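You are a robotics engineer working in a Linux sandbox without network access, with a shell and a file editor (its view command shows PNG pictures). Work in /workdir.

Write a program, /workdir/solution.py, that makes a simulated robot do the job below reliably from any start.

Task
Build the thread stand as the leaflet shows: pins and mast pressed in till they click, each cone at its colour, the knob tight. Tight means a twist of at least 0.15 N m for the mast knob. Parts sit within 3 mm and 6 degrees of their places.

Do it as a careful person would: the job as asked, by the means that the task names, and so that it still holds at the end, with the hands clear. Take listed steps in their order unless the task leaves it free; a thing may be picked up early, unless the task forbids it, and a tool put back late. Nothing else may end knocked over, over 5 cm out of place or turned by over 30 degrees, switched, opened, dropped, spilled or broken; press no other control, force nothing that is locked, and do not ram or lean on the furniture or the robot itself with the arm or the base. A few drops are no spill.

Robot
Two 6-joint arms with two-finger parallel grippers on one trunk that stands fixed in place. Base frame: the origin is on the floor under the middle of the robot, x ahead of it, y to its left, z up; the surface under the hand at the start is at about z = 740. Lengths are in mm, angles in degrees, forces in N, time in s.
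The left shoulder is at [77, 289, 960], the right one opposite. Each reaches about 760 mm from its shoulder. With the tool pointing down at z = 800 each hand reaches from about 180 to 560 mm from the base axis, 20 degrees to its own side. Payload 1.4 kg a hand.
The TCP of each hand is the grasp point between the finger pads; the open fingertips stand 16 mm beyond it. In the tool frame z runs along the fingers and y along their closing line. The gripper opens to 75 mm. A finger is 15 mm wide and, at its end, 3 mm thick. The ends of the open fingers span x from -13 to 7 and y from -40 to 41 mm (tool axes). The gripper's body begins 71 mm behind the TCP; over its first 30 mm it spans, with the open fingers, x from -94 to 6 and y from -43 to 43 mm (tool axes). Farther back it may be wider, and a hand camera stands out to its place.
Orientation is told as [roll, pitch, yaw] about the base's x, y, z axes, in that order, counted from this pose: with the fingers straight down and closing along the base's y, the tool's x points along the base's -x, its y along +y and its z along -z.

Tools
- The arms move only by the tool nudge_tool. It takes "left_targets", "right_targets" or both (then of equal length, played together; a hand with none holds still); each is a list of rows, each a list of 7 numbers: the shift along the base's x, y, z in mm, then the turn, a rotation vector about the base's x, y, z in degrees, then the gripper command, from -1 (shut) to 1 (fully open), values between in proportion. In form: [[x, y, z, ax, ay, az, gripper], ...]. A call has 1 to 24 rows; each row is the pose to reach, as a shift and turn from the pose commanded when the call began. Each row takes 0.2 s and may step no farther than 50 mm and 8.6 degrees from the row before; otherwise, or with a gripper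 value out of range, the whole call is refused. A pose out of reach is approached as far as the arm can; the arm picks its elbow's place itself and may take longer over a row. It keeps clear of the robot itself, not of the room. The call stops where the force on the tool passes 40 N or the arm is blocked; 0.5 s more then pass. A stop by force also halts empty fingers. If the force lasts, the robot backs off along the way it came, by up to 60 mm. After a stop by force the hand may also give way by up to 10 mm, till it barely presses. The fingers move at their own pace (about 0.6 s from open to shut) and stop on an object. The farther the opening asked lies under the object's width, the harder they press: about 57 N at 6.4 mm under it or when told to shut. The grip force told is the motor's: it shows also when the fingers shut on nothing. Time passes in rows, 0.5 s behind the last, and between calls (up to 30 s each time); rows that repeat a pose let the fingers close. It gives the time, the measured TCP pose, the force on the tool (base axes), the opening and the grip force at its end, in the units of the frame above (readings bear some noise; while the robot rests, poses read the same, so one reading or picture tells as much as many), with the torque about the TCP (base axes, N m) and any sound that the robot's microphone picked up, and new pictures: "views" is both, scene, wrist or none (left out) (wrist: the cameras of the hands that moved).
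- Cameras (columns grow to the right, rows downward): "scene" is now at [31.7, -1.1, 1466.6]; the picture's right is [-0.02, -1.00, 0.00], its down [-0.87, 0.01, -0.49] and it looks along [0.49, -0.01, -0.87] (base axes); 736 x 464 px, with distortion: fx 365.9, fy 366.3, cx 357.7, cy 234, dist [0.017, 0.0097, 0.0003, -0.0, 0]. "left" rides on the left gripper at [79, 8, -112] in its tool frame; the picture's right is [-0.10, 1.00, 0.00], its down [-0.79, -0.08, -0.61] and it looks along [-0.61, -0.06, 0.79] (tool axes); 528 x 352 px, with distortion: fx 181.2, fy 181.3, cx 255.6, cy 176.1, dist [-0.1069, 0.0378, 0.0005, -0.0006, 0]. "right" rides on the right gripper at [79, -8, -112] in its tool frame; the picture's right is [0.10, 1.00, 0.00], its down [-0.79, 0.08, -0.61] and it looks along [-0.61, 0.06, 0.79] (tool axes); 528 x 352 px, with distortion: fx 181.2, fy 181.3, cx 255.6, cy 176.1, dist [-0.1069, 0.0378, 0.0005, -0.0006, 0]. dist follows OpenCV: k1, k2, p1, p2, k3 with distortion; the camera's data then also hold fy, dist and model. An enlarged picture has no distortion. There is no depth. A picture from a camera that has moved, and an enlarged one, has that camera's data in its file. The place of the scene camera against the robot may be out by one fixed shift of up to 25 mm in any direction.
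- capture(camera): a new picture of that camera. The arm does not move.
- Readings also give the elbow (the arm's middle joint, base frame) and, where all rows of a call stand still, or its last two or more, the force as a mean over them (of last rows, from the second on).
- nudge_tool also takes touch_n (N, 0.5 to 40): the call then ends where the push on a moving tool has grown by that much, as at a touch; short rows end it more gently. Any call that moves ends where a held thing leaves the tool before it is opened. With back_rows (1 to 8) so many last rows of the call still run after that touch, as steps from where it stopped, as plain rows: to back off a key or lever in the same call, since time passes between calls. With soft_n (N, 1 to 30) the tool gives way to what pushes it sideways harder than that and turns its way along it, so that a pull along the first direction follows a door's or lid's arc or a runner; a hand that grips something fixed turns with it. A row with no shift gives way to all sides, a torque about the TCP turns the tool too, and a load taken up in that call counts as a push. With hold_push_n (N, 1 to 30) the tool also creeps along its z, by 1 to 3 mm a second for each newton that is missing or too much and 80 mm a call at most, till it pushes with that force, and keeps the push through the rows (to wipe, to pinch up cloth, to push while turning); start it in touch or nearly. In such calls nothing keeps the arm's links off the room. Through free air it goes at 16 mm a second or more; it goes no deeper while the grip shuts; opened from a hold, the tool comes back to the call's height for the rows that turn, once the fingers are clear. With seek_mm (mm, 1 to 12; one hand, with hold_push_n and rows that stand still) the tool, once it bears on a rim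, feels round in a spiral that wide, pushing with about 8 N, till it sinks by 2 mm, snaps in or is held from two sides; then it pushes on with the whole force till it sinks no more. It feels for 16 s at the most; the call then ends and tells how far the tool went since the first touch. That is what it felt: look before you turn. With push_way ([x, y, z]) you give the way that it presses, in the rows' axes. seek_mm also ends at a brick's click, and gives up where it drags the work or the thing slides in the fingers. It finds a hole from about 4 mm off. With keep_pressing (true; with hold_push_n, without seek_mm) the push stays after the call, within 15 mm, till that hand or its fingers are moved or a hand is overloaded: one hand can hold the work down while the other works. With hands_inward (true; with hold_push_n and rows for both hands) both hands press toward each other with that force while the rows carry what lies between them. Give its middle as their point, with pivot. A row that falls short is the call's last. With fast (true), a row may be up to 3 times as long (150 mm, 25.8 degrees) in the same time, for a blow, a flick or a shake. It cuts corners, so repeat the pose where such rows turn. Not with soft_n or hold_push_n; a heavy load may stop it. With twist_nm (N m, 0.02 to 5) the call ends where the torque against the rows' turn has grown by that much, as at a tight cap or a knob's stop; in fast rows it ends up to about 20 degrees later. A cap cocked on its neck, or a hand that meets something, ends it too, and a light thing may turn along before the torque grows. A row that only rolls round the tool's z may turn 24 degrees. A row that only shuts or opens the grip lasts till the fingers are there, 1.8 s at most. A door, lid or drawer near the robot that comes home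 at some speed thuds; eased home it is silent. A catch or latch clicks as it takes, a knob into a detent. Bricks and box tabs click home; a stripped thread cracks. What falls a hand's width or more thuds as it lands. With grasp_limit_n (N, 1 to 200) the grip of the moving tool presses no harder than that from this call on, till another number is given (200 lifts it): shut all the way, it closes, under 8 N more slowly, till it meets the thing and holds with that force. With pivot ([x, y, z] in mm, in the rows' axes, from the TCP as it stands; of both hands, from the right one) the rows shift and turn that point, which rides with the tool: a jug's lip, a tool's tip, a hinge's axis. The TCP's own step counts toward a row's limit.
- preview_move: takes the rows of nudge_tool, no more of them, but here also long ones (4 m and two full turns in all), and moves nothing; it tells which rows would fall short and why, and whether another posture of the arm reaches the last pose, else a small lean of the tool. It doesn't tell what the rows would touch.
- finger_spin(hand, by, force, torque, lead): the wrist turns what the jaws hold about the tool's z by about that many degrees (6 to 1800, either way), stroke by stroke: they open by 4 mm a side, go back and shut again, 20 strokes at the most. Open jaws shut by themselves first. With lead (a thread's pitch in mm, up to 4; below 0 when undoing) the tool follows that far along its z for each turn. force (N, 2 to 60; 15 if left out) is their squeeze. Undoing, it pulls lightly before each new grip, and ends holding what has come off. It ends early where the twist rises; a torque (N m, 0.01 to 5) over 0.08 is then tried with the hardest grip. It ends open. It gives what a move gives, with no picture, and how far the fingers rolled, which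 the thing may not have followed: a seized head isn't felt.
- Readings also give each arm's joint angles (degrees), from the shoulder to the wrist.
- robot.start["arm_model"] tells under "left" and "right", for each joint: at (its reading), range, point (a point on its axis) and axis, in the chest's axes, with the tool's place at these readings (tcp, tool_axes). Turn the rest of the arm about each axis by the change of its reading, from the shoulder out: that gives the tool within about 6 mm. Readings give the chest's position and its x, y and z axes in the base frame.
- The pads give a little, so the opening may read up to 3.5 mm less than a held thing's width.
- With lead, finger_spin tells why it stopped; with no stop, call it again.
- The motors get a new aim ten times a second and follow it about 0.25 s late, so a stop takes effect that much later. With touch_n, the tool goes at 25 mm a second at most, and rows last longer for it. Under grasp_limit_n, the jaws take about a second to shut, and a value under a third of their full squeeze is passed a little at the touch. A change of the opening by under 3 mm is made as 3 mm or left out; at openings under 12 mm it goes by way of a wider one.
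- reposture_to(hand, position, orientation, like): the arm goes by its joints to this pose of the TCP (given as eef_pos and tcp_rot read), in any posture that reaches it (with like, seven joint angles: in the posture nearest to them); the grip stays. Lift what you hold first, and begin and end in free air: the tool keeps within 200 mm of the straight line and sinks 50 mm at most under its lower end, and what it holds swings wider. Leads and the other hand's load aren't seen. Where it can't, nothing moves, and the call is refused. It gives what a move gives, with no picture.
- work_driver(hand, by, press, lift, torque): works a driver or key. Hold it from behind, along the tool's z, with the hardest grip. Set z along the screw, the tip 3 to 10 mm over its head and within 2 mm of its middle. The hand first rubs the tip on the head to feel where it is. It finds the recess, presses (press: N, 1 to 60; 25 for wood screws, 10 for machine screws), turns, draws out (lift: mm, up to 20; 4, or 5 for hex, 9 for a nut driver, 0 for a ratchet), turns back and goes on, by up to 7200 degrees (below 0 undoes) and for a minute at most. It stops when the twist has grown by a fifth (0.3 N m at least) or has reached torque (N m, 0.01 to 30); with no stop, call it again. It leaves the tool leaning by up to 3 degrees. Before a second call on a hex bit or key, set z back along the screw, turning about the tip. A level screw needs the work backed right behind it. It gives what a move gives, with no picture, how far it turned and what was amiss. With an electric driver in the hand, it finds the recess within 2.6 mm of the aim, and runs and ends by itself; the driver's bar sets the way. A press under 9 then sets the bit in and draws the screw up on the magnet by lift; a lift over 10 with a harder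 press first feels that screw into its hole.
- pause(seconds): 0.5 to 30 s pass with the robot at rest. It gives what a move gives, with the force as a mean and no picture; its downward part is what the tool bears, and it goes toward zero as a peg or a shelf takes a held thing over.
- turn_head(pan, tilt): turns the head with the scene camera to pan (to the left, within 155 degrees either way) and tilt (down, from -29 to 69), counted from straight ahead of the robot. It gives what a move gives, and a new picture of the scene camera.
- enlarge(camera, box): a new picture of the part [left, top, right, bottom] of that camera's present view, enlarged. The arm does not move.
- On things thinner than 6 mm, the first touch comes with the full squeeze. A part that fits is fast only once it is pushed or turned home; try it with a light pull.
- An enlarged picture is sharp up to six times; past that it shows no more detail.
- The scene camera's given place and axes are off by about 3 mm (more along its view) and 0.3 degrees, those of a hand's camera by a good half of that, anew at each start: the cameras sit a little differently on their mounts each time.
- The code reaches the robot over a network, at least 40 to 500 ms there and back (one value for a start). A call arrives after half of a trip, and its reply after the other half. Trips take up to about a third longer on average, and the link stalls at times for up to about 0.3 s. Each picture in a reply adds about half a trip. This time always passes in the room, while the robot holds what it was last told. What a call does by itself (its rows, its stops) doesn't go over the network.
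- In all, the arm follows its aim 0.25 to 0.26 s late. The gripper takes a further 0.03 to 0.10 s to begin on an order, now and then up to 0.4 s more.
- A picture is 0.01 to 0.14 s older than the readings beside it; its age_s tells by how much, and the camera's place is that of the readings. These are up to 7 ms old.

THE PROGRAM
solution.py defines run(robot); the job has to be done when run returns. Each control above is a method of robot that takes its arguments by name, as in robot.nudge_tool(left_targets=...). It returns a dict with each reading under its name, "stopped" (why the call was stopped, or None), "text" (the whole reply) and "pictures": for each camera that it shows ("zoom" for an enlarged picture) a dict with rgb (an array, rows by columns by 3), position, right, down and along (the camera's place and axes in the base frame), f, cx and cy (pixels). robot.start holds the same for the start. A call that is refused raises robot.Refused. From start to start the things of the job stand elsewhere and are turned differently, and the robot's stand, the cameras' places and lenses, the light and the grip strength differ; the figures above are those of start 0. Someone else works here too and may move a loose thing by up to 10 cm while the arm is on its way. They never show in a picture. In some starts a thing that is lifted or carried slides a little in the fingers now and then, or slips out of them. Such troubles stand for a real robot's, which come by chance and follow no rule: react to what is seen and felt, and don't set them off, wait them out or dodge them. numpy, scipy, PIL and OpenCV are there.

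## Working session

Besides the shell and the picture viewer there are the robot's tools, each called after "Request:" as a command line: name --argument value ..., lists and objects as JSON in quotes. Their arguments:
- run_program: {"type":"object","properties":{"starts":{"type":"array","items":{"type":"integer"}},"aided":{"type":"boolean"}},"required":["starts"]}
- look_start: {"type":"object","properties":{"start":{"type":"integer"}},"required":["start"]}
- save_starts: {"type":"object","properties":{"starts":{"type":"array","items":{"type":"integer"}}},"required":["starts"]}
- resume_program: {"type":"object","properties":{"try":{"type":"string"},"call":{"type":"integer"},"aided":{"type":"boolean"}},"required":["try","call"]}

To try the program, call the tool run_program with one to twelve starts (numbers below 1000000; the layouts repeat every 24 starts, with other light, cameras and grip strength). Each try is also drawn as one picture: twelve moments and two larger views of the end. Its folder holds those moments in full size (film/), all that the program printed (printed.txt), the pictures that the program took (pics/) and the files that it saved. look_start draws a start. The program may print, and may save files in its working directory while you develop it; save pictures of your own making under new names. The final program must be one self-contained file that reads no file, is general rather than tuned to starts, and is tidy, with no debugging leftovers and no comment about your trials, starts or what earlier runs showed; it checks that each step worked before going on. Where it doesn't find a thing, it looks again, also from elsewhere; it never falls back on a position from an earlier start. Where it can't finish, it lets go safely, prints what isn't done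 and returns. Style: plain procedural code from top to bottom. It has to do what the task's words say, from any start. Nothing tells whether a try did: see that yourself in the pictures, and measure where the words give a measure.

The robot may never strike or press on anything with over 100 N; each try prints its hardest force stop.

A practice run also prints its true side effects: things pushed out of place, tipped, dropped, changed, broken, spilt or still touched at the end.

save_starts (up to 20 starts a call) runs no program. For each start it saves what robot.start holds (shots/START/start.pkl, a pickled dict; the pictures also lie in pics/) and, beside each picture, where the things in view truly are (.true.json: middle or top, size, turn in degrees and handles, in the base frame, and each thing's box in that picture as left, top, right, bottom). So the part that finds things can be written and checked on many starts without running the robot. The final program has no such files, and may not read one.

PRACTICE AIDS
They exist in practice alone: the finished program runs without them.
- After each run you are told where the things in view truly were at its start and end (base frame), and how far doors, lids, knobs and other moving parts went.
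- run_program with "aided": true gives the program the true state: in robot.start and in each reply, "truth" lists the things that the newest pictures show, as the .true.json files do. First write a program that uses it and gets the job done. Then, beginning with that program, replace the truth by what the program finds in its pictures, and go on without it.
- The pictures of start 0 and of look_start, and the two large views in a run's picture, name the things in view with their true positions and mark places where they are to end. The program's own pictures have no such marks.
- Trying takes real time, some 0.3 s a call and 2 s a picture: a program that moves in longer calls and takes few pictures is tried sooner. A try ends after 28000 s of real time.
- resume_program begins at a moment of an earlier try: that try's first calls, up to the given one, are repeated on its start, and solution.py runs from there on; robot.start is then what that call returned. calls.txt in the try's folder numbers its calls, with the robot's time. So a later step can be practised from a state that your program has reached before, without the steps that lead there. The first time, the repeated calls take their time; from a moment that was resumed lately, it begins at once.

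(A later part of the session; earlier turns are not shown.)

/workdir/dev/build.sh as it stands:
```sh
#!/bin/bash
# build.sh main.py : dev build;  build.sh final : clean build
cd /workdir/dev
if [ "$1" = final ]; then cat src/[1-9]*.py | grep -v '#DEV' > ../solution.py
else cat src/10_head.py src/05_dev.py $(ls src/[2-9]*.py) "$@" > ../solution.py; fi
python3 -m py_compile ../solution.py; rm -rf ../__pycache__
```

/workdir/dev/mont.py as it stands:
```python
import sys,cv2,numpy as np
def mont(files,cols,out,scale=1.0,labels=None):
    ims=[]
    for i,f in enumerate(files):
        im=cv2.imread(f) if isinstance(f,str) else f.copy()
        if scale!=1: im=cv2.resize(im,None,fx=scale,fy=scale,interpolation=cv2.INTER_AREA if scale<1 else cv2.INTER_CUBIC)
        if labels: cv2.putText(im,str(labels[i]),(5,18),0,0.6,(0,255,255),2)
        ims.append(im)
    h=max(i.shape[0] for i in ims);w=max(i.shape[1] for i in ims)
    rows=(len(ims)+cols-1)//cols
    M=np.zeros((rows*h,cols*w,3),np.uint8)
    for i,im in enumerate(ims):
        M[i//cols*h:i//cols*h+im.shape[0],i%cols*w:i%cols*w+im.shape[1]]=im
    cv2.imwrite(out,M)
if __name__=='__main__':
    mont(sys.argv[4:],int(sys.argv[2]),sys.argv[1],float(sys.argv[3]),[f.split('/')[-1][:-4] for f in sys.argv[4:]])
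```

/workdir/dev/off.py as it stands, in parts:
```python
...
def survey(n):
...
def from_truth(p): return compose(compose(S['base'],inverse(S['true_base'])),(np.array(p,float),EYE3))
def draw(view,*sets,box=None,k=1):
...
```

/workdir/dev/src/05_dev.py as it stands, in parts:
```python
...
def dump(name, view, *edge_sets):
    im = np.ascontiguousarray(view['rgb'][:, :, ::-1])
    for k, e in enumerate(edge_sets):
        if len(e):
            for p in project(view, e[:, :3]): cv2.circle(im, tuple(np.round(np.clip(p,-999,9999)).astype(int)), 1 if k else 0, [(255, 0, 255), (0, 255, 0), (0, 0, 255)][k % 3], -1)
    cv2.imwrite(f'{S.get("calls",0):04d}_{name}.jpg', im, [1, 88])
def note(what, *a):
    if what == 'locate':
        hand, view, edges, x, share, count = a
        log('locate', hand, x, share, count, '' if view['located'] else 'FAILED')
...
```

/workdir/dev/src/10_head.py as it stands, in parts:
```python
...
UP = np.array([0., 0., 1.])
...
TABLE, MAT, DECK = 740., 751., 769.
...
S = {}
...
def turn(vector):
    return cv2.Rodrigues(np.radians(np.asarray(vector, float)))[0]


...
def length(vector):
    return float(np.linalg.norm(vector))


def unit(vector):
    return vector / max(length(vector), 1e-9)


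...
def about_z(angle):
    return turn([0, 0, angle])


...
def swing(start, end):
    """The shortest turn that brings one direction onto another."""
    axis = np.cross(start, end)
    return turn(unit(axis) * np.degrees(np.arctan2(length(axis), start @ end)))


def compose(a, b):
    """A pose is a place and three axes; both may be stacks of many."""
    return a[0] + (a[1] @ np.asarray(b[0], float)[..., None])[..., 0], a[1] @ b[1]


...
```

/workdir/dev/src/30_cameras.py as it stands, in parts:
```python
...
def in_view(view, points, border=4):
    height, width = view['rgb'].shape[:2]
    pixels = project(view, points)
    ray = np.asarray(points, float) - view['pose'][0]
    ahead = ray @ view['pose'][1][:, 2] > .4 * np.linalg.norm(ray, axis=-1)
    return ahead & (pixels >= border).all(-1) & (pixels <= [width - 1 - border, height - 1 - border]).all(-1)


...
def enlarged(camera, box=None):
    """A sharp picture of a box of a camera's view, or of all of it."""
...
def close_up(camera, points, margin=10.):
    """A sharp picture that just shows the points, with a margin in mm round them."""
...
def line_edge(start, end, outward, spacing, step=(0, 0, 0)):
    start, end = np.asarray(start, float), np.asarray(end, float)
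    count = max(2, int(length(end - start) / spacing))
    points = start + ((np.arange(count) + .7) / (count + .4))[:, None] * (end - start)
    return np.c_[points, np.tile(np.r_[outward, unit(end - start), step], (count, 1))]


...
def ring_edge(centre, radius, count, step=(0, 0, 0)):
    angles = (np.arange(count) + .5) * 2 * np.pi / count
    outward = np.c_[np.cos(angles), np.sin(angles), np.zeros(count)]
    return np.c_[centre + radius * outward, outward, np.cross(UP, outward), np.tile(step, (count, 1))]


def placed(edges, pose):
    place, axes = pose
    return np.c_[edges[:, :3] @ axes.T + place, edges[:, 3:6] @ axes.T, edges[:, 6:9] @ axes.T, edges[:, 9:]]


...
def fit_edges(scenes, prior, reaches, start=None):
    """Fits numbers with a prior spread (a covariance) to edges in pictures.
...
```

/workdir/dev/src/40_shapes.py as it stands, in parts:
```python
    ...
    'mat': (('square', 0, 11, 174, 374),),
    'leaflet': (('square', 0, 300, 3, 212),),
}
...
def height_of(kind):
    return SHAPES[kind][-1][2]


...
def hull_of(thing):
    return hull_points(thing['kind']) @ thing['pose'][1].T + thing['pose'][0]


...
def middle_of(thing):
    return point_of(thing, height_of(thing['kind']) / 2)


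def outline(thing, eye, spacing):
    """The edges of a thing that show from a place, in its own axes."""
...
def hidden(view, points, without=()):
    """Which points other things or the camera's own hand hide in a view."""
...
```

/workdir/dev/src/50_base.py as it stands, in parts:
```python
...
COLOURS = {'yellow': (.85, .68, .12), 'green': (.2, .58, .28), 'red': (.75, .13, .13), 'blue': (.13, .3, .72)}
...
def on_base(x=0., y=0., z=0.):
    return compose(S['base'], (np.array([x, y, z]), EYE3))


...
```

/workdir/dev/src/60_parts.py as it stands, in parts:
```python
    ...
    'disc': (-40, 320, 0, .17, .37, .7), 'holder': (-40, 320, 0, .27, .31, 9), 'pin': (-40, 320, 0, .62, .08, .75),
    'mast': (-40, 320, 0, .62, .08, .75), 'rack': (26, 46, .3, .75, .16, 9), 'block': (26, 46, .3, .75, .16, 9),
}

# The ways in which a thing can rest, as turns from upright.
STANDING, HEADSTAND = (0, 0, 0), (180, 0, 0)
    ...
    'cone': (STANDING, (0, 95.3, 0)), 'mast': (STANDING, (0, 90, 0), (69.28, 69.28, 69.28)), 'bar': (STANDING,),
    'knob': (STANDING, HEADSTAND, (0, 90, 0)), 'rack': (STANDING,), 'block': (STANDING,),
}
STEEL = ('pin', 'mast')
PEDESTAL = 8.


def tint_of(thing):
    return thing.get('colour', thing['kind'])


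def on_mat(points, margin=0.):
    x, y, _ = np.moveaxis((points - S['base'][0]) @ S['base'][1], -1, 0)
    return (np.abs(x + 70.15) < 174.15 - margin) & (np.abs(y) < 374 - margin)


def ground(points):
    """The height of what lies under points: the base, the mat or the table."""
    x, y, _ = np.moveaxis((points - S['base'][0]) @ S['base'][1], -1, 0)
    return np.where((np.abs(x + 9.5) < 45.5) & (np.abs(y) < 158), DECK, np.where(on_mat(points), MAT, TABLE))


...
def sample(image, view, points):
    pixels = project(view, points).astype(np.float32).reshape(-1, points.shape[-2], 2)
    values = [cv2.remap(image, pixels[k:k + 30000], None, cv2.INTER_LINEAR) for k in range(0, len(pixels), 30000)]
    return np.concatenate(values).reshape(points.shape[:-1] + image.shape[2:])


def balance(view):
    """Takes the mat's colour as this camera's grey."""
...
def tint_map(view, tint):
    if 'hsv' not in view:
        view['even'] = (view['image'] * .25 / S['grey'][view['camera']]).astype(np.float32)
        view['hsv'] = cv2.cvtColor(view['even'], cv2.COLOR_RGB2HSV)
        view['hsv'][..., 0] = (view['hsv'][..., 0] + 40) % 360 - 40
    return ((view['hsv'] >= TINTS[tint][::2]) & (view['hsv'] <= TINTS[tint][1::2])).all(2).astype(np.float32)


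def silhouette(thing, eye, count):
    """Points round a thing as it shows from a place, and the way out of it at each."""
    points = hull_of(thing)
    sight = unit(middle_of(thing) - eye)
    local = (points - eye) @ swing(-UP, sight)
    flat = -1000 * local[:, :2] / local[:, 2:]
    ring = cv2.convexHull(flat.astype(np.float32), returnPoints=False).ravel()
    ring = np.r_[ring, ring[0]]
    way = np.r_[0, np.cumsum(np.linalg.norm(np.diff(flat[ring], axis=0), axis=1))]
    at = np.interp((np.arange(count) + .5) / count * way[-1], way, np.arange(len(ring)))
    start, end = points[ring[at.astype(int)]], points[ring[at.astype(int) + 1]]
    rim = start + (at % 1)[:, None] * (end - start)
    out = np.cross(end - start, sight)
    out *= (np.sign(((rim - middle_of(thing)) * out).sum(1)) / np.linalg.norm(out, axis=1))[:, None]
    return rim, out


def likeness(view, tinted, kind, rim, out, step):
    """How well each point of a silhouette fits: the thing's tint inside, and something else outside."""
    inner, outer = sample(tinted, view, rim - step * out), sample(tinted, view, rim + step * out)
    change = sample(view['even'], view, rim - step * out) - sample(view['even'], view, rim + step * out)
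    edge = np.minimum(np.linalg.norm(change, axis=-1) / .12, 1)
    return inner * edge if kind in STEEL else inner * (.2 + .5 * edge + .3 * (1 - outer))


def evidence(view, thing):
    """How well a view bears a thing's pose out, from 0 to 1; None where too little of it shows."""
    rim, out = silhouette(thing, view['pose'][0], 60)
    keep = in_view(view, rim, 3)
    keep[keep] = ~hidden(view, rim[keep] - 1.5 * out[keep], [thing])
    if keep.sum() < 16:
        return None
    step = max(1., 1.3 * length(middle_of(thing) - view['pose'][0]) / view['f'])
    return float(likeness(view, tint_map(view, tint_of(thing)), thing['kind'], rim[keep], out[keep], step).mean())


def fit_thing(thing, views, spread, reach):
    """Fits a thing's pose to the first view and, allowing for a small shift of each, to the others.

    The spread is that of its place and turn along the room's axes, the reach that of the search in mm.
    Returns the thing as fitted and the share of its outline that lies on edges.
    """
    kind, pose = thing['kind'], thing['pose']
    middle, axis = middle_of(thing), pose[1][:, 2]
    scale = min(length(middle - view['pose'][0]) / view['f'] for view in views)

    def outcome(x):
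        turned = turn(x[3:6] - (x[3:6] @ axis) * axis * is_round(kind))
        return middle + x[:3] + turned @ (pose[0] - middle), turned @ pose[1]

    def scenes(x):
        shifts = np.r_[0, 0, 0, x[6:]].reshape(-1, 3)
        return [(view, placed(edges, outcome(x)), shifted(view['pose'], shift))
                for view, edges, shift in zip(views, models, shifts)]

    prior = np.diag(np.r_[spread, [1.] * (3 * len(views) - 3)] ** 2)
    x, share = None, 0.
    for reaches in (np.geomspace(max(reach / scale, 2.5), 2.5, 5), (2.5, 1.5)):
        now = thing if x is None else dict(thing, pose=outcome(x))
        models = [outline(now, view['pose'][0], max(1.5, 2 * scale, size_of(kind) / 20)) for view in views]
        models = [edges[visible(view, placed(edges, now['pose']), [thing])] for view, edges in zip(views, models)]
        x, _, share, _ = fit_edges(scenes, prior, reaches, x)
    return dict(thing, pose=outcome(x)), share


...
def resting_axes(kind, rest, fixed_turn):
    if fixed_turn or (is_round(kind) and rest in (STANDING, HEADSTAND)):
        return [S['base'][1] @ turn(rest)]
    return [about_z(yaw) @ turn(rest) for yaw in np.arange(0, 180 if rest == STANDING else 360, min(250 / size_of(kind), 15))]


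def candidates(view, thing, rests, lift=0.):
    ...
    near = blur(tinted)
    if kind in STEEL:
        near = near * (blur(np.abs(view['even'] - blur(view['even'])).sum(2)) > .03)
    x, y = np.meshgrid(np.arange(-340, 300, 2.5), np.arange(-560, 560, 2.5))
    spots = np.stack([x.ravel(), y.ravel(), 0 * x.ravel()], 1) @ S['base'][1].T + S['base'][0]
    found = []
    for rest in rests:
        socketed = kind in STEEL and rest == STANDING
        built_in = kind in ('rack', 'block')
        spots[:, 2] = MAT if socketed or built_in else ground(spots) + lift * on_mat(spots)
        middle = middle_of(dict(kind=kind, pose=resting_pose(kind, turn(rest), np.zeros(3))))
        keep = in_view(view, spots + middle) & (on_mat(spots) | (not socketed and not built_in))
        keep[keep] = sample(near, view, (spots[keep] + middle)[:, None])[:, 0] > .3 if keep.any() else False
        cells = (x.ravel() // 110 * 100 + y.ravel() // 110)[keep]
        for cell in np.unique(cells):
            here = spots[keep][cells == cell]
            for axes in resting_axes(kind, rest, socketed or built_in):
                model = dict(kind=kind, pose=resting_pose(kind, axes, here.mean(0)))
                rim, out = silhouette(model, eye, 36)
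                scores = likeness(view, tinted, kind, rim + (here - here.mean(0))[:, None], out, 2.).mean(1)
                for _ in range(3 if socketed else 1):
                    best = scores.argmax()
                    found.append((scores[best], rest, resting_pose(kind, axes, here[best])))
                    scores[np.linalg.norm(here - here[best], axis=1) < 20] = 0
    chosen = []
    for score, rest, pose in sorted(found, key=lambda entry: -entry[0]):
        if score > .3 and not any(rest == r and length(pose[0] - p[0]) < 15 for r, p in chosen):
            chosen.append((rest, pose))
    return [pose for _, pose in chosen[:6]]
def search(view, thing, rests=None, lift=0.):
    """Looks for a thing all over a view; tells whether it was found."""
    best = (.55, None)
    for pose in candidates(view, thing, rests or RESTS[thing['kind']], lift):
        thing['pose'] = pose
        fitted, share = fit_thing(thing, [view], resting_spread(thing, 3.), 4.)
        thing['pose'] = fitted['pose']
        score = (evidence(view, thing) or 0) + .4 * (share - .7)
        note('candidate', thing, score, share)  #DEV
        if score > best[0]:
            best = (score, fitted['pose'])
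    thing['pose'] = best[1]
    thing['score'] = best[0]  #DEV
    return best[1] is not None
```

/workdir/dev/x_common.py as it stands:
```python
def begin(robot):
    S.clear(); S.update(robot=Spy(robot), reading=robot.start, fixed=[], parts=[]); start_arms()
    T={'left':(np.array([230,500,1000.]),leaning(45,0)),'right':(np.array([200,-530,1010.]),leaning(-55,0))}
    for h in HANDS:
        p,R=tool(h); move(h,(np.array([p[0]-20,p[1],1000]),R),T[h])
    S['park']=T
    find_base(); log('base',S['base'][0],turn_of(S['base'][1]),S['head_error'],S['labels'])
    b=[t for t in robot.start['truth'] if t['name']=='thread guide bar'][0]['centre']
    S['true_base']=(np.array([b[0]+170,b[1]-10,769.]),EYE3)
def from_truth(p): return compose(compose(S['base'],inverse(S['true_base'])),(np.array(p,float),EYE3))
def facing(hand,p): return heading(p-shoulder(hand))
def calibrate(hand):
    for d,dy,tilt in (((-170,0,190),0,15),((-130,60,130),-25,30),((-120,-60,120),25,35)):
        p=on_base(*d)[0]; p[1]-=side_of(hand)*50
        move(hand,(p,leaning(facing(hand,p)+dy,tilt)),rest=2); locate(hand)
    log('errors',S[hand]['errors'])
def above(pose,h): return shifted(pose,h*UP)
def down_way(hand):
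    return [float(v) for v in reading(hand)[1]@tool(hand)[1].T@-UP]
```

View /workdir/dev/a.png

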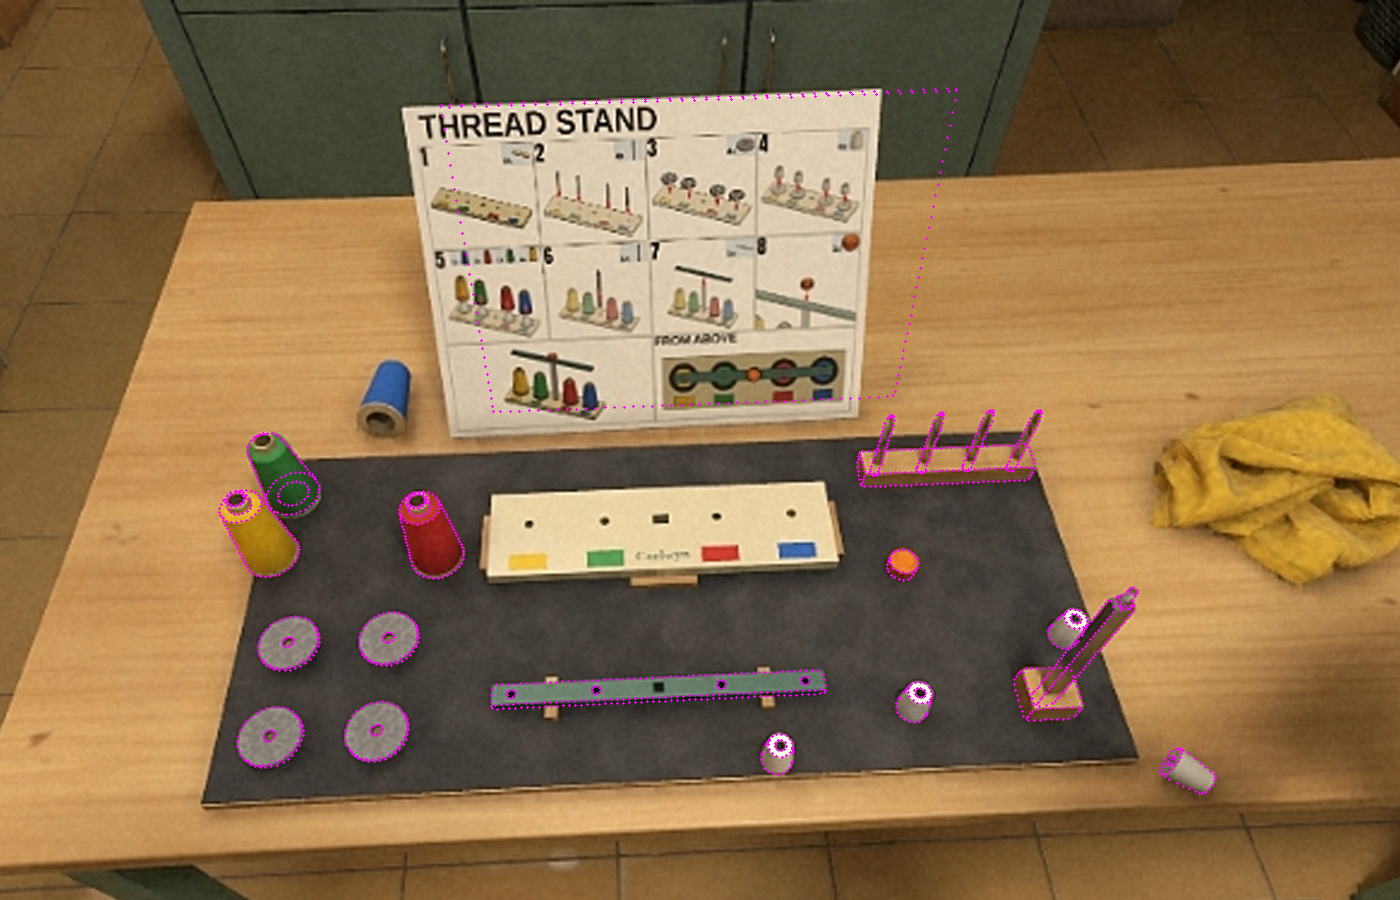

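```bash
cd /workdir/dev; cat > d6.py <<'E'
from off import *
from scipy.optimize import least_squares
for n in (1,4,7,13,14,20):
    d,vs,whole=survey(n)
    im=whole['image']; h=cv2.cvtColor(im,cv2.COLOR_RGB2HSV)
    def edges(x):
        pose=compose(on_base(135+x[0],x[1],-29),(np.zeros(3),about_z(x[5])@turn([0,15+x[2],0]))); w=196+x[3]; H=330+x[4]
        P=lambda y,z:(0,y,z)
        return placed(np.vstack([line_edge(P(-w,0),P(w,0),(0,0,-1),10)[:38],line_edge(P(-w,H),P(w,H),(0,0,1),10)[:38],line_edge(P(w,0),P(w,H),(0,1,0),10)[:28],line_edge(P(-w,0),P(-w,H),(0,-1,0),10)[:28]]),pose)
    def edges(x):
        pose=compose(on_base(135+x[0],x[1],-29),(np.zeros(3),about_z(x[5])@turn([0,15+x[2],0]))); w=196+x[3]; H=330+x[4]
        e=np.vstack([line_edge((0,-1,0),(0,1,0),(0,0,-1),.05,(0,-.3,-.7)),line_edge((0,-1,1),(0,1,1),(0,0,1),.05,(0,-.3,-.7)),line_edge((0,1,0),(0,1,1),(0,1,0),.03,(0,-.3,-.7)),line_edge((0,-1,0),(0,-1,1),(0,-1,0),.03,(0,-.3,-.7))])
        e[:,:3]*=[1,w,H]; return placed(e,pose)
    x,_,sh,_=fit_edges(lambda x:[(whole,edges(x),None)],np.diag(np.array([15,15,8,10,30,2.])**2),(14,12,10,8,6,4,3,2,2,1.5))
    print(n,x+[135,0,15,196,330,0],sh)
cv2.imwrite('a.png',draw(whole,edges(x),k=1.5)[:400,300:800])
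E
python3 d6.py
```

```text
1 [113.6   2.8  14.9 194.7 335.3   0.1] 0.4726027397260274
4 [138.6  -1.2  29.7 211.8 302.6   0.8] 1.0
7 [115.  -19.1  13.  187.5 333.4  -0.2] 0.4178082191780822
13 [112.6  -5.2  22.2 196.9 328.5   0.1] 0.6095890410958904
14 [113.8 -32.2  25.7 196.4 335.7   0.3] 0.684931506849315
20 [113.7 -36.6  29.4 200.3 331.3  -0.2] 0.9452054794520548
```

View /workdir/dev/a.png

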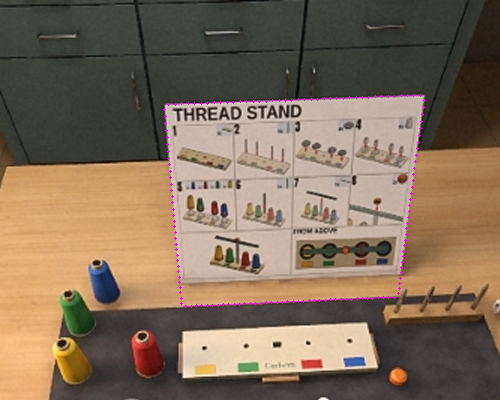

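```bash
cd /workdir/dev; python3 - <<'E'
p='src/40_shapes.py'; s=open(p).read()
s=s.replace("'leaflet': (('square', 0, 300, 3, 212),)","'leaflet': (('square', 0, 302, 1, 212),)")
open(p,'w').write(s)
p='src/60_parts.py'; s=open(p).read()
s=s.replace("""'block': (26, 46, .3, .75, .16, 9),
""","""'block': (26, 46, .3, .75, .16, 9),
    'leaflet': (-40, 320, 0, .22, .42, 9),
""")
s=s.replace("""'block': (STANDING,),
""","""'block': (STANDING,),
    'leaflet': ((0, 30, 0),),
""")
s=s.replace("""STEEL = ('pin', 'mast')
""","""STEEL = ('pin', 'mast')
FIXTURES = ('leaflet', 'rack', 'block')
""")
a=s.index("def silhouette("); b=s.index("def fit_thing(")
s=s[:a]+'''def silhouette(thing, eye, count):
    """Points round a thing as it shows from a place, the way out of it at each, and which lie on a cone's card."""
    points = hull_of(thing)
    sight = unit(middle_of(thing) - eye)
    local = (points - eye) @ swing(-UP, sight)
    flat = -1000 * local[:, :2] / local[:, 2:]
    ring = cv2.convexHull(flat.astype(np.float32), returnPoints=False).ravel()
    ring = np.r_[ring, ring[0]]
    way = np.r_[0, np.cumsum(np.linalg.norm(np.diff(flat[ring], axis=0), axis=1))]
    at = np.interp((np.arange(count) + .5) / count * way[-1], way, np.arange(len(ring)))
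    start, end = points[ring[at.astype(int)]], points[ring[at.astype(int) + 1]]
    rim = start + (at % 1)[:, None] * (end - start)
    out = np.cross(end - start, sight)
    out *= (np.sign(((rim - middle_of(thing)) * out).sum(1)) / np.linalg.norm(out, axis=1))[:, None]
    heights = (rim - thing['pose'][0]) @ thing['pose'][1][:, 2]
    return rim, out, (thing['kind'] == 'cone') & ((heights < 3) | (heights > 76.5))


def likeness(view, tinted, kind, rim, out, card, step):
    """How well a silhouette fits: the thing's tint inside, and something else outside."""
    inner, outer = sample(tinted, view, rim - step * out), sample(tinted, view, rim + step * out)
    change = sample(view['even'], view, rim - step * out) - sample(view['even'], view, rim + step * out)
    edge = np.minimum(np.linalg.norm(change, axis=-1) / .12, 1)
    if kind in STEEL:
        return (inner * edge).mean(-1)
    return np.where(card, edge * (1 - outer) * inner.mean(-1, keepdims=True) ** .5,
                    inner * (.2 + .5 * edge + .3 * (1 - outer))).mean(-1)


def ends_agree(view, thing):
    """Whether the end that a round thing shows looks as it should: that tells which way it stands."""
    eye = (view['pose'][0] - thing['pose'][0]) @ thing['pose'][1]
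    top, height = eye[2] > 0, height_of(thing['kind'])
    rings = {('cone', True): ((75.5, 14, 1), (86, 3, 0)), ('cone', False): ((0, 18, 0), (0, 7, 0)),
             ('knob', True): ((height, 1, 1),), ('knob', False): ((0, 1, 0), (0, 8, 1))}.get((thing['kind'], top))
    if rings is None or abs(unit(eye)[2]) < .25:
        return 1.
    tinted = tint_map(view, tint_of(thing))
    shares = [sample(tinted, view, placed(ring_edge(z * UP, radius, 12), thing['pose'])[:, :3]).mean() for z, radius, _ in rings]
    return float(np.mean([min(1, 1.6 * (share if ring[2] else 1 - share)) for share, ring in zip(shares, rings)]))


def evidence(view, thing):
    """How well a view bears a thing's pose out, from 0 to 1; None where too little of it shows."""
    rim, out, card = silhouette(thing, view['pose'][0], 60)
    keep = in_view(view, rim, 3)
    keep[keep] = ~hidden(view, rim[keep] - 1.5 * out[keep], [thing])
    if keep.sum() < 16:
        return None
    step = max(1.2, 1.3 * length(middle_of(thing) - view['pose'][0]) / view['f'])
    tinted = tint_map(view, tint_of(thing))
    return float(likeness(view, tinted, thing['kind'], rim[keep], out[keep], card[keep], step))


'''+s[b:]
s=s.replace("""        built_in = kind in ('rack', 'block')
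        spots[:, 2] = MAT if socketed or built_in else ground(spots) + lift * on_mat(spots)
""","""        built_in = socketed or kind in ('rack', 'block')
        spots[:, 2] = MAT if built_in else ground(spots) + lift * on_mat(spots)
""")
s=s.replace("(on_mat(spots) | (not socketed and not built_in))","(on_mat(spots) | (not built_in))")
s=s.replace("resting_axes(kind, rest, socketed or built_in)","resting_axes(kind, rest, socketed or kind in FIXTURES)")
s=s.replace("""                rim, out = silhouette(model, eye, 36)
                scores = likeness(view, tinted, kind, rim + (here - here.mean(0))[:, None], out, 2.).mean(1)
""","""                rim, out, card = silhouette(model, eye, 36)
                scores = likeness(view, tinted, kind, rim + (here - here.mean(0))[:, None], out, card, 2.)
""")
s=s.replace("score = (evidence(view, thing) or 0) + .4 * (share - .7)","score = (evidence(view, thing) or 0) + .4 * (share - .7) - .4 * (1 - ends_agree(view, thing))")
open(p,'w').write(s)
E
cat > d5.py <<'E'
from off import *
import time
ims=[]
for n in map(int,sys.argv[1:]):
    d,vs,whole=survey(n); S['grey']={}; balance(whole)
    S['parts']=[dict(kind='leaflet',pose=None)]+[dict(kind='cone',colour=c,pose=None) for c in COLOURS]+[dict(kind=k,pose=None) for k in ['knob','bar']+['disc']*4+['rack','block','mast']+['pin']*4+['holder']*4]
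    T=[(t,from_truth(t['centre'])[0]) for t in d['truth']]; E=[]; o=[]; t0=time.time()
    for p in S['parts']:
        k=p['kind']
        ok=search(whole,p,(STANDING,) if k in STEEL else None,PEDESTAL if k in('disc','bar') else 0)
        if not ok: o.append(f'{k} LOST'); continue
        m=middle_of(p); t,c=min(T,key=lambda e:length(e[1]-m)); tl=round(np.degrees(np.arccos(p['pose'][1][2,2])))
        o.append(f"{tint_of(p)} {p['score']:.2f} "+(f"e{length(m-c):.0f}"+(' TILT' if abs(tl-t['tilt'])>5 else '') if k in t['name'] else str((p['pose'][0]-S['base'][0])[:2].round())))
        E.append(placed(outline(p,whole['pose'][0],5),p['pose']))
    print(n,round(time.time()-t0),'s;',', '.join(o))
    ims.append(draw(whole,np.vstack(E),box=np.vstack(E)[:,:3]))
mont(ims,3,'a.png')
E
python3 d5.py 1 4 7 13 14 20
```

```text
1 11 s; leaflet 1.12 [151. -72.], cone LOST, green 0.60 e2, red 0.77 e2, blue 0.71 e2, knob 0.86 [-142. -256.], bar 1.02 e1, disc 1.12 e2, disc 1.12 e3, disc 1.12 e2, disc 1.12 e2, rack 0.99 [  57. -279.], block 0.89 [-187. -311.], mast 0.70 [-179. -326.], pin 1.08 e45, pin 1.01 e2, pin 0.99 e3, pin 0.93 e2, holder 1.11 e1, holder 1.08 e2, holder 1.07 e2 TILT, holder 1.02 e3
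4 10 s; leaflet 1.10 [139.  -2.], yellow 0.92 e2, green 0.77 e1, red 0.91 e2, blue 0.74 e2, knob 0.94 [ -54. -218.], bar 0.95 e1, disc 1.12 e2, disc 1.12 e2, disc 1.09 e2, disc 1.09 e2, rack 0.96 [  55. -280.], block 0.97 [-190. -310.], mast 0.95 [-191. -308.], pin 0.96 e5, pin 0.96 e5, pin 0.93 e45, pin 0.90 e4, holder 1.11 e1, holder 1.09 e1, holder 1.09 e1, holder 0.93 e1
7 10 s; leaflet 1.08 [161.  62.], yellow 0.63 e11, green 0.67 e1, red 0.87 e2, blue 0.58 e23 TILT, knob 0.92 [-132. -244.], bar 0.93 e2, disc 1.12 e3, disc 1.12 e2, disc 1.11 e3, disc 1.11 e3, rack 0.96 [  54. -280.], block 0.99 [-191. -309.], mast 0.72 [-179. -321.], pin 1.04 e45, pin 1.00 e3, pin 0.99 e3, pin 0.95 e4, holder 1.09 e2, holder 1.08 e2, holder 1.02 e2, holder 1.01 e3
13 12 s; leaflet 0.92 [153.  -9.], yellow 0.67 e7, green 0.63 e17, red 0.81 e2, blue 0.63 e1, knob 0.97 [-121. -229.], bar 1.05 e1, disc 1.12 e3, disc 1.11 e2, disc 1.11 e3, disc 1.10 e2, rack 0.83 [  55. -279.], block 0.88 [-189. -310.], mast 0.62 [-200. -298.], pin 1.01 e1, pin 0.93 e46, pin 0.90 e1, pin 0.85 e2, holder 1.11 e1, holder 1.11 e1, holder 1.10 e2, holder 1.08 e2
14 13 s; leaflet 1.10 [177. -31.], cone LOST, green 0.62 e24 TILT, red 0.79 e3, blue 0.61 e25 TILT, knob 0.57 [-235. -182.], bar 0.98 e1, disc 1.12 e3, disc 1.12 e2, disc 1.11 e2, disc 1.11 e2, rack 0.90 [  56. -278.], block 0.93 [-189. -310.], mast 0.87 [-182. -315.], pin 1.03 e45, pin 1.02 e2, pin 1.00 e107, pin 0.94 e4, holder 1.09 e1, holder 1.04 e1, holder 1.02 e2, holder 0.81 [-30. 145.]
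20 12 s; leaflet 1.12 [170. -43.], yellow 0.56 e103, green 0.59 e23 TILT, red 0.78 e2, blue 0.63 e24 TILT, knob 0.82 [ -65. -190.], bar 0.97 e2, disc 1.12 e2, disc 1.12 e2, disc 1.11 e2, disc 1.11 e2, rack 0.96 [  58. -279.], block 0.87 [-187. -311.], mast 0.56 [-204. -315.], pin 1.08 e45, pin 0.99 e2, pin 0.95 e3, pin 0.92 [-46. 160.], holder 1.04 e3, holder 1.01 e1, holder 0.99 e2, holder 0.65 e75 TILT
```

```bash
cd /workdir; cat > dev/x3.py <<'E'
def run(robot):
    begin(robot); S['grey']={}
    strip=lambda v:{k:x for k,x in v.items() if k not in('image','hsv','even')}
    out=dict(S={k:S[k] for k in('base','head_error','labels','true_base','marks','fixed','head')},truth=S['truth'],close=[])
    out['whole']=strip(enlarged('scene'))
    v=close_up('scene',[on_base(x,y,-20)[0] for x in(-300,230) for y in(-480,480)],0); out['over']=strip(v); balance(v)
    for t in S['truth']:
        if t['name'].endswith(('cone','holder')): out['close'].append((t,strip(close_up('scene',from_truth(t['centre'])[0],70))))
    out['close'].append(('mast',strip(close_up('scene',[on_base(-190,-310,z)[0] for z in(-18,160)],25))))
    out['close'].append(('pins',strip(close_up('scene',[on_base(55,y,z)[0] for z in(-18,64) for y in(-212,-348)],25))))
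    k=dict(kind='knob',pose=None)
    if search(v,k): out['close'].append(('knob',strip(close_up('scene',middle_of(k),60))))
    pickle.dump(out,open('over.pkl','wb'))
E
sed -i "s/^    if what == 'locate':/    if what == 'settle': log('settle', *a)\n    if what == 'locate':/" dev/src/05_dev.py
dev/build.sh x_common.py x3.py
```

```text
(no output)
```

Request:
run_program --starts '[1,7,14,15,17,19,20,21]' --aided true

```text
start 1: the program ran to its end; ended at 14 s after 18 calls; force stops 0; side effects: none; picture: runs/011_start1/film.png
truly, at the start (base frame, mm): felt disc middle [380.0, 235.0, 761.0], turned -90.0 degrees; cone holder middle [288.0, -245.0, 766.0], turned 75.0 degrees; yellow overlock cone middle [487.0, 266.0, 793.0], turned 87.0 degrees; felt disc middle [380.0, 150.0, 761.0], turned -90.0 degrees; cone holder middle [364.0, -226.0, 766.0], turned 79.0 degrees; green overlock cone middle [683.0, 235.0, 758.0], turned -101.0 degrees; felt disc middle [295.0, 235.0, 761.0], turned -90.0 degrees; cone holder middle [402.0, -452.0, 766.0], turned -120.0 degrees; red overlock cone middle [480.0, 186.0, 793.0], turned -76.0 degrees; felt disc middle [295.0, 150.0, 761.0], turned -90.0 degrees; cone holder middle [531.0, -511.0, 751.0], turned 33.0 degrees; blue overlock cone middle [550.0, 150.0, 793.0], turned -90.0 degrees; thread guide bar middle [320.0, -80.0, 763.0], turned -90.0 degrees; spool pin middle [545.0, -303.0, 792.0], turned -90.0 degrees; spool pin middle [545.0, -348.0, 792.0], turned -90.0 degrees; spool pin middle [545.0, -393.0, 792.0], turned -90.0 degrees
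truly, at the end (base frame, mm): felt disc middle [380.0, 235.0, 761.0], turned -90.0 degrees; cone holder middle [288.0, -245.0, 766.0], turned 75.0 degrees; yellow overlock cone middle [487.0, 266.0, 793.0], turned 87.0 degrees; felt disc middle [380.0, 150.0, 761.0], turned -90.0 degrees; cone holder middle [364.0, -226.0, 766.0], turned 79.0 degrees; green overlock cone middle [683.0, 235.0, 758.0], turned -101.0 degrees; felt disc middle [295.0, 235.0, 761.0], turned -90.0 degrees; cone holder middle [402.0, -452.0, 766.0], turned -120.0 degrees; red overlock cone middle [480.0, 186.0, 793.0], turned -76.0 degrees; felt disc middle [295.0, 150.0, 761.0], turned -90.0 degrees; cone holder middle [531.0, -511.0, 751.0], turned 33.0 degrees; blue overlock cone middle [550.0, 150.0, 793.0], turned -90.0 degrees; thread guide bar middle [320.0, -80.0, 763.0], turned -90.0 degrees; spool pin middle [545.0, -303.0, 792.0], turned -90.0 degrees; spool pin middle [545.0, -348.0, 792.0], turned -90.0 degrees; spool pin middle [545.0, -393.0, 792.0], turned -90.0 degrees

start 7: the program ran to its end; ended at 8 s after 18 calls; force stops 0; side effects: none; picture: runs/011_start7/film.png
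truly, at the start (base frame, mm): felt disc middle [480.0, 285.0, 761.0], turned -90.0 degrees; cone holder middle [566.0, -452.0, 751.0], turned 159.0 degrees; yellow overlock cone middle [576.0, 307.0, 793.0], turned 28.0 degrees; felt disc middle [480.0, 200.0, 761.0], turned -90.0 degrees; cone holder middle [359.0, -183.0, 766.0], turned 118.0 degrees; green overlock cone middle [674.0, 306.0, 793.0], turned 58.0 degrees; felt disc middle [395.0, 285.0, 761.0], turned -90.0 degrees; cone holder middle [465.0, -5.0, 766.0], turned -71.0 degrees; red overlock cone middle [556.0, 219.0, 793.0], turned -91.0 degrees; felt disc middle [395.0, 200.0, 761.0], turned -90.0 degrees; cone holder middle [327.0, -251.0, 755.0], turned 26.0 degrees; blue overlock cone middle [666.0, 203.0, 793.0], turned 10.0 degrees; thread guide bar middle [420.0, -30.0, 763.0], turned -90.0 degrees; spool pin middle [645.0, -253.0, 792.0], turned -90.0 degrees; spool pin middle [645.0, -298.0, 792.0], turned -90.0 degrees; spool pin middle [645.0, -343.0, 792.0], turned -90.0 degrees
truly, at the end (base frame, mm): felt disc middle [480.0, 285.0, 761.0], turned -90.0 degrees; cone holder middle [566.0, -452.0, 751.0], turned 159.0 degrees; yellow overlock cone middle [576.0, 307.0, 793.0], turned 28.0 degrees; felt disc middle [480.0, 200.0, 761.0], turned -90.0 degrees; cone holder middle [359.0, -183.0, 766.0], turned 118.0 degrees; green overlock cone middle [674.0, 306.0, 793.0], turned 58.0 degrees; felt disc middle [395.0, 285.0, 761.0], turned -90.0 degrees; cone holder middle [465.0, -5.0, 766.0], turned -71.0 degrees; red overlock cone middle [556.0, 219.0, 793.0], turned -91.0 degrees; felt disc middle [395.0, 200.0, 761.0], turned -90.0 degrees; cone holder middle [327.0, -251.0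, 755.0], turned 26.0 degrees; blue overlock cone middle [666.0, 203.0, 793.0], turned 10.0 degrees; thread guide bar middle [420.0, -30.0, 763.0], turned -90.0 degrees; spool pin middle [645.0, -253.0, 792.0], turned -90.0 degrees; spool pin middle [645.0, -298.0, 792.0], turned -90.0 degrees; spool pin middle [645.0, -343.0, 792.0], turned -90.0 degrees

start 14: the program ran to its end; ended at 9 s after 18 calls; force stops 0; side effects: none; picture: runs/011_start14/film.png
truly, at the start (base frame, mm): felt disc middle [380.0, 435.0, 761.0], turned -90.0 degrees; cone holder middle [448.0, -301.0, 751.0], turned -2.0 degrees; yellow overlock cone middle [465.0, 435.0, 793.0], turned -90.0 degrees; felt disc middle [380.0, 350.0, 761.0], turned -90.0 degrees; cone holder middle [379.0, -262.0, 766.0], turned 108.0 degrees; green overlock cone middle [552.0, 418.0, 793.0], turned 3.0 degrees; felt disc middle [295.0, 435.0, 761.0], turned -90.0 degrees; cone holder middle [229.0, 180.0, 755.0], turned -134.0 degrees; red overlock cone middle [485.0, 312.0, 793.0], turned -76.0 degrees; felt disc middle [295.0, 350.0, 761.0], turned -90.0 degrees; cone holder middle [333.0, -143.0, 766.0], turned -121.0 degrees; blue overlock cone middle [626.0, 366.0, 782.0], turned 13.0 degrees; thread guide bar middle [320.0, 120.0, 763.0], turned -90.0 degrees; spool pin middle [545.0, -103.0, 792.0], turned -90.0 degrees; spool pin middle [545.0, -148.0, 792.0], turned -90.0 degrees; spool pin middle [545.0, -193.0, 792.0], turned -90.0 degrees
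truly, at the end (base frame, mm): felt disc middle [380.0, 435.0, 761.0], turned -90.0 degrees; cone holder middle [448.0, -301.0, 751.0], turned -2.0 degrees; yellow overlock cone middle [465.0, 435.0, 793.0], turned -90.0 degrees; felt disc middle [380.0, 350.0, 761.0], turned -90.0 degrees; cone holder middle [379.0, -262.0, 766.0], turned 108.0 degrees; green overlock cone middle [552.0, 418.0, 793.0], turned 3.0 degrees; felt disc middle [295.0, 435.0, 761.0], turned -90.0 degrees; cone holder middle [229.0, 180.0, 755.0], turned -134.0 degrees; red overlock cone middle [485.0, 312.0, 793.0], turned -76.0 degrees; felt disc middle [295.0, 350.0, 761.0], turned -90.0 degrees; cone holder middle [333.0, -143.0, 766.0], turned -121.0 degrees; blue overlock cone middle [626.0, 366.0, 782.0], turned 13.0 degrees; thread guide bar middle [320.0, 120.0, 763.0], turned -90.0 degrees; spool pin middle [545.0, -103.0, 792.0], turned -90.0 degrees; spool pin middle [545.0, -148.0, 792.0], turned -90.0 degrees; spool pin middle [545.0, -193.0, 792.0], turned -90.0 degrees

start 15: the program ran to its end; ended at 11 s after 18 calls; force stops 0; side effects: none; picture: runs/011_start15/film.png
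truly, at the start (base frame, mm): felt disc middle [380.0, 235.0, 761.0], turned -90.0 degrees; cone holder middle [335.0, -484.0, 755.0], turned 130.0 degrees; yellow overlock cone middle [465.0, 235.0, 793.0], turned -90.0 degrees; felt disc middle [380.0, 150.0, 761.0], turned -90.0 degrees; cone holder middle [316.0, -324.0, 766.0], turned 106.0 degrees; green overlock cone middle [668.0, 235.0, 758.0], turned 89.0 degrees; felt disc middle [295.0, 235.0, 761.0], turned -90.0 degrees; cone holder middle [572.0, -505.0, 751.0], turned -1.0 degrees; red overlock cone middle [465.0, 150.0, 793.0], turned -90.0 degrees; felt disc middle [295.0, 150.0, 761.0], turned -90.0 degrees; cone holder middle [385.0, -460.0, 766.0], turned 47.0 degrees; blue overlock cone middle [551.0, 126.0, 793.0], turned 149.0 degrees; thread guide bar middle [320.0, -80.0, 763.0], turned -90.0 degrees; spool pin middle [545.0, -303.0, 792.0], turned -90.0 degrees; spool pin middle [545.0, -348.0, 792.0], turned -90.0 degrees; spool pin middle [545.0, -393.0, 792.0], turned -90.0 degrees
truly, at the end (base frame, mm): felt disc middle [380.0, 235.0, 761.0], turned -90.0 degrees; cone holder middle [335.0, -484.0, 755.0], turned 130.0 degrees; yellow overlock cone middle [465.0, 235.0, 793.0], turned -90.0 degrees; felt disc middle [380.0, 150.0, 761.0], turned -90.0 degrees; cone holder middle [316.0, -324.0, 766.0], turned 106.0 degrees; green overlock cone middle [668.0, 235.0, 758.0], turned 89.0 degrees; felt disc middle [295.0, 235.0, 761.0], turned -90.0 degrees; cone holder middle [572.0, -505.0, 751.0], turned -1.0 degrees; red overlock cone middle [465.0, 150.0, 793.0], turned -90.0 degrees; felt disc middle [295.0, 150.0, 761.0], turned -90.0 degrees; cone holder middle [385.0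, -460.0, 766.0], turned 47.0 degrees; blue overlock cone middle [551.0, 126.0, 793.0], turned 149.0 degrees; thread guide bar middle [320.0, -80.0, 763.0], turned -90.0 degrees; spool pin middle [545.0, -303.0, 792.0], turned -90.0 degrees; spool pin middle [545.0, -348.0, 792.0], turned -90.0 degrees; spool pin middle [545.0, -393.0, 792.0], turned -90.0 degrees

start 17: the program ran to its end; ended at 18 s after 18 calls; force stops 0; side effects: none; picture: runs/011_start17/film.png
truly, at the start (base frame, mm): felt disc middle [380.0, 285.0, 761.0], turned -90.0 degrees; cone holder middle [452.0, -380.0, 766.0], turned -48.0 degrees; yellow overlock cone middle [483.0, 300.0, 793.0], turned -87.0 degrees; felt disc middle [380.0, 200.0, 761.0], turned -90.0 degrees; cone holder middle [343.0, -454.0, 751.0], turned -162.0 degrees; green overlock cone middle [622.0, 384.0, 758.0], turned -37.0 degrees; felt disc middle [295.0, 285.0, 761.0], turned -90.0 degrees; cone holder middle [395.0, -344.0, 766.0], turned -82.0 degrees; red overlock cone middle [465.0, 200.0, 793.0], turned -90.0 degrees; felt disc middle [295.0, 200.0, 761.0], turned -90.0 degrees; cone holder middle [263.0, -408.0, 766.0], turned 129.0 degrees; blue overlock cone middle [593.0, 237.0, 793.0], turned 84.0 degrees; thread guide bar middle [320.0, -30.0, 763.0], turned -90.0 degrees; spool pin middle [545.0, -253.0, 792.0], turned -90.0 degrees; spool pin middle [545.0, -298.0, 792.0], turned -90.0 degrees; spool pin middle [545.0, -343.0, 792.0], turned -90.0 degrees
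truly, at the end (base frame, mm): felt disc middle [380.0, 285.0, 761.0], turned -90.0 degrees; cone holder middle [452.0, -380.0, 766.0], turned -48.0 degrees; yellow overlock cone middle [483.0, 300.0, 793.0], turned -87.0 degrees; felt disc middle [380.0, 200.0, 761.0], turned -90.0 degrees; cone holder middle [343.0, -454.0, 751.0], turned -162.0 degrees; green overlock cone middle [622.0, 384.0, 758.0], turned -37.0 degrees; felt disc middle [295.0, 285.0, 761.0], turned -90.0 degrees; cone holder middle [395.0, -344.0, 766.0], turned -82.0 degrees; red overlock cone middle [465.0, 200.0, 793.0], turned -90.0 degrees; felt disc middle [295.0, 200.0, 761.0], turned -90.0 degrees; cone holder middle [263.0, -408.0, 766.0], turned 129.0 degrees; blue overlock cone middle [593.0, 237.0, 793.0], turned 84.0 degrees; thread guide bar middle [320.0, -30.0, 763.0], turned -90.0 degrees; spool pin middle [545.0, -253.0, 792.0], turned -90.0 degrees; spool pin middle [545.0, -298.0, 792.0], turned -90.0 degrees; spool pin middle [545.0, -343.0, 792.0], turned -90.0 degrees

start 19: the program ran to its end; ended at 11 s after 18 calls; force stops 0; side effects: none; picture: runs/011_start19/film.png
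truly, at the start (base frame, mm): felt disc middle [430.0, 235.0, 761.0], turned -90.0 degrees; cone holder middle [311.0, -130.0, 766.0], turned -48.0 degrees; yellow overlock cone middle [515.0, 235.0, 793.0], turned -90.0 degrees; felt disc middle [430.0, 150.0, 761.0], turned -90.0 degrees; cone holder middle [459.0, -279.0, 766.0], turned 125.0 degrees; green overlock cone middle [731.0, 247.0, 758.0], turned 95.0 degrees; felt disc middle [345.0, 235.0, 761.0], turned -90.0 degrees; cone holder middle [452.0, -458.0, 766.0], turned 118.0 degrees; red overlock cone middle [524.0, 129.0, 793.0], turned 43.0 degrees; felt disc middle [345.0, 150.0, 761.0], turned -90.0 degrees; cone holder middle [617.0, -479.0, 755.0], turned 169.0 degrees; blue overlock cone middle [601.0, 167.0, 793.0], turned -177.0 degrees; thread guide bar middle [370.0, -80.0, 763.0], turned -90.0 degrees; spool pin middle [595.0, -303.0, 792.0], turned -90.0 degrees; spool pin middle [595.0, -348.0, 792.0], turned -90.0 degrees; spool pin middle [595.0, -393.0, 792.0], turned -90.0 degrees
truly, at the end (base frame, mm): felt disc middle [430.0, 235.0, 761.0], turned -90.0 degrees; cone holder middle [311.0, -130.0, 766.0], turned -48.0 degrees; yellow overlock cone middle [515.0, 235.0, 793.0], turned -90.0 degrees; felt disc middle [430.0, 150.0, 761.0], turned -90.0 degrees; cone holder middle [459.0, -279.0, 766.0], turned 125.0 degrees; green overlock cone middle [731.0, 247.0, 758.0], turned 95.0 degrees; felt disc middle [345.0, 235.0, 761.0], turned -90.0 degrees; cone holder middle [452.0, -458.0, 766.0], turned 118.0 degrees; red overlock cone middle [524.0, 129.0, 793.0], turned 43.0 degrees; felt disc middle [345.0, 150.0, 761.0], turned -90.0 degrees; cone holder middle [617.0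, -479.0, 755.0], turned 169.0 degrees; blue overlock cone middle [601.0, 167.0, 793.0], turned -177.0 degrees; thread guide bar middle [370.0, -80.0, 763.0], turned -90.0 degrees; spool pin middle [595.0, -303.0, 792.0], turned -90.0 degrees; spool pin middle [595.0, -348.0, 792.0], turned -90.0 degrees; spool pin middle [595.0, -393.0, 792.0], turned -90.0 degrees

start 20: the program ran to its end; ended at 9 s after 18 calls; force stops 0; side effects: none; picture: runs/011_start20/film.png
truly, at the start (base frame, mm): felt disc middle [380.0, 235.0, 761.0], turned -90.0 degrees; cone holder middle [286.0, -453.0, 766.0], turned -98.0 degrees; yellow overlock cone middle [467.0, 244.0, 793.0], turned 145.0 degrees; felt disc middle [380.0, 150.0, 761.0], turned -90.0 degrees; cone holder middle [556.0, -508.0, 751.0], turned -29.0 degrees; green overlock cone middle [563.0, 247.0, 793.0], turned -111.0 degrees; felt disc middle [295.0, 235.0, 761.0], turned -90.0 degrees; cone holder middle [372.0, -502.0, 751.0], turned -178.0 degrees; red overlock cone middle [473.0, 124.0, 793.0], turned -61.0 degrees; felt disc middle [295.0, 150.0, 761.0], turned -90.0 degrees; cone holder middle [371.0, -148.0, 766.0], turned 64.0 degrees; blue overlock cone middle [639.0, 211.0, 782.0], turned -174.0 degrees; thread guide bar middle [320.0, -80.0, 763.0], turned -90.0 degrees; spool pin middle [545.0, -303.0, 792.0], turned -90.0 degrees; spool pin middle [545.0, -348.0, 792.0], turned -90.0 degrees; spool pin middle [545.0, -393.0, 792.0], turned -90.0 degrees
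truly, at the end (base frame, mm): felt disc middle [380.0, 235.0, 761.0], turned -90.0 degrees; cone holder middle [286.0, -453.0, 766.0], turned -98.0 degrees; yellow overlock cone middle [467.0, 244.0, 793.0], turned 145.0 degrees; felt disc middle [380.0, 150.0, 761.0], turned -90.0 degrees; cone holder middle [556.0, -508.0, 751.0], turned -29.0 degrees; green overlock cone middle [563.0, 247.0, 793.0], turned -111.0 degrees; felt disc middle [295.0, 235.0, 761.0], turned -90.0 degrees; cone holder middle [372.0, -502.0, 751.0], turned -178.0 degrees; red overlock cone middle [473.0, 124.0, 793.0], turned -61.0 degrees; felt disc middle [295.0, 150.0, 761.0], turned -90.0 degrees; cone holder middle [371.0, -148.0, 766.0], turned 64.0 degrees; blue overlock cone middle [639.0, 211.0, 782.0], turned -174.0 degrees; thread guide bar middle [320.0, -80.0, 763.0], turned -90.0 degrees; spool pin middle [545.0, -303.0, 792.0], turned -90.0 degrees; spool pin middle [545.0, -348.0, 792.0], turned -90.0 degrees; spool pin middle [545.0, -393.0, 792.0], turned -90.0 degrees

start 21: the program ran to its end; ended at 12 s after 18 calls; force stops 0; side effects: none; picture: runs/011_start21/film.png
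truly, at the start (base frame, mm): felt disc middle [430.0, 235.0, 761.0], turned -90.0 degrees; cone holder middle [542.0, -516.0, 751.0], turned 2.0 degrees; yellow overlock cone middle [512.0, 256.0, 793.0], turned -149.0 degrees; felt disc middle [430.0, 150.0, 761.0], turned -90.0 degrees; cone holder middle [424.0, -206.0, 766.0], turned -96.0 degrees; green overlock cone middle [675.0, 239.0, 782.0], turned 118.0 degrees; felt disc middle [345.0, 235.0, 761.0], turned -90.0 degrees; cone holder middle [275.0, -413.0, 755.0], turned 43.0 degrees; red overlock cone middle [540.0, 163.0, 793.0], turned 59.0 degrees; felt disc middle [345.0, 150.0, 761.0], turned -90.0 degrees; cone holder middle [424.0, -301.0, 766.0], turned -35.0 degrees; blue overlock cone middle [619.0, 63.0, 793.0], turned -18.0 degrees; thread guide bar middle [370.0, -80.0, 763.0], turned -90.0 degrees; spool pin middle [595.0, -303.0, 792.0], turned -90.0 degrees; spool pin middle [595.0, -348.0, 792.0], turned -90.0 degrees; spool pin middle [595.0, -393.0, 792.0], turned -90.0 degrees
truly, at the end (base frame, mm): felt disc middle [430.0, 235.0, 761.0], turned -90.0 degrees; cone holder middle [542.0, -516.0, 751.0], turned 2.0 degrees; yellow overlock cone middle [512.0, 256.0, 793.0], turned -149.0 degrees; felt disc middle [430.0, 150.0, 761.0], turned -90.0 degrees; cone holder middle [424.0, -206.0, 766.0], turned -96.0 degrees; green overlock cone middle [675.0, 239.0, 782.0], turned 118.0 degrees; felt disc middle [345.0, 235.0, 761.0], turned -90.0 degrees; cone holder middle [275.0, -413.0, 755.0], turned 43.0 degrees; red overlock cone middle [540.0, 163.0, 793.0], turned 59.0 degrees; felt disc middle [345.0, 150.0, 761.0], turned -90.0 degrees; cone holder middle [424.0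, -301.0, 766.0], turned -35.0 degrees; blue overlock cone middle [619.0, 63.0, 793.0], turned -18.0 degrees; thread guide bar middle [370.0, -80.0, 763.0], turned -90.0 degrees; spool pin middle [595.0, -303.0, 792.0], turned -90.0 degrees; spool pin middle [595.0, -348.0, 792.0], turned -90.0 degrees; spool pin middle [595.0, -393.0, 792.0], turned -90.0 degrees
```

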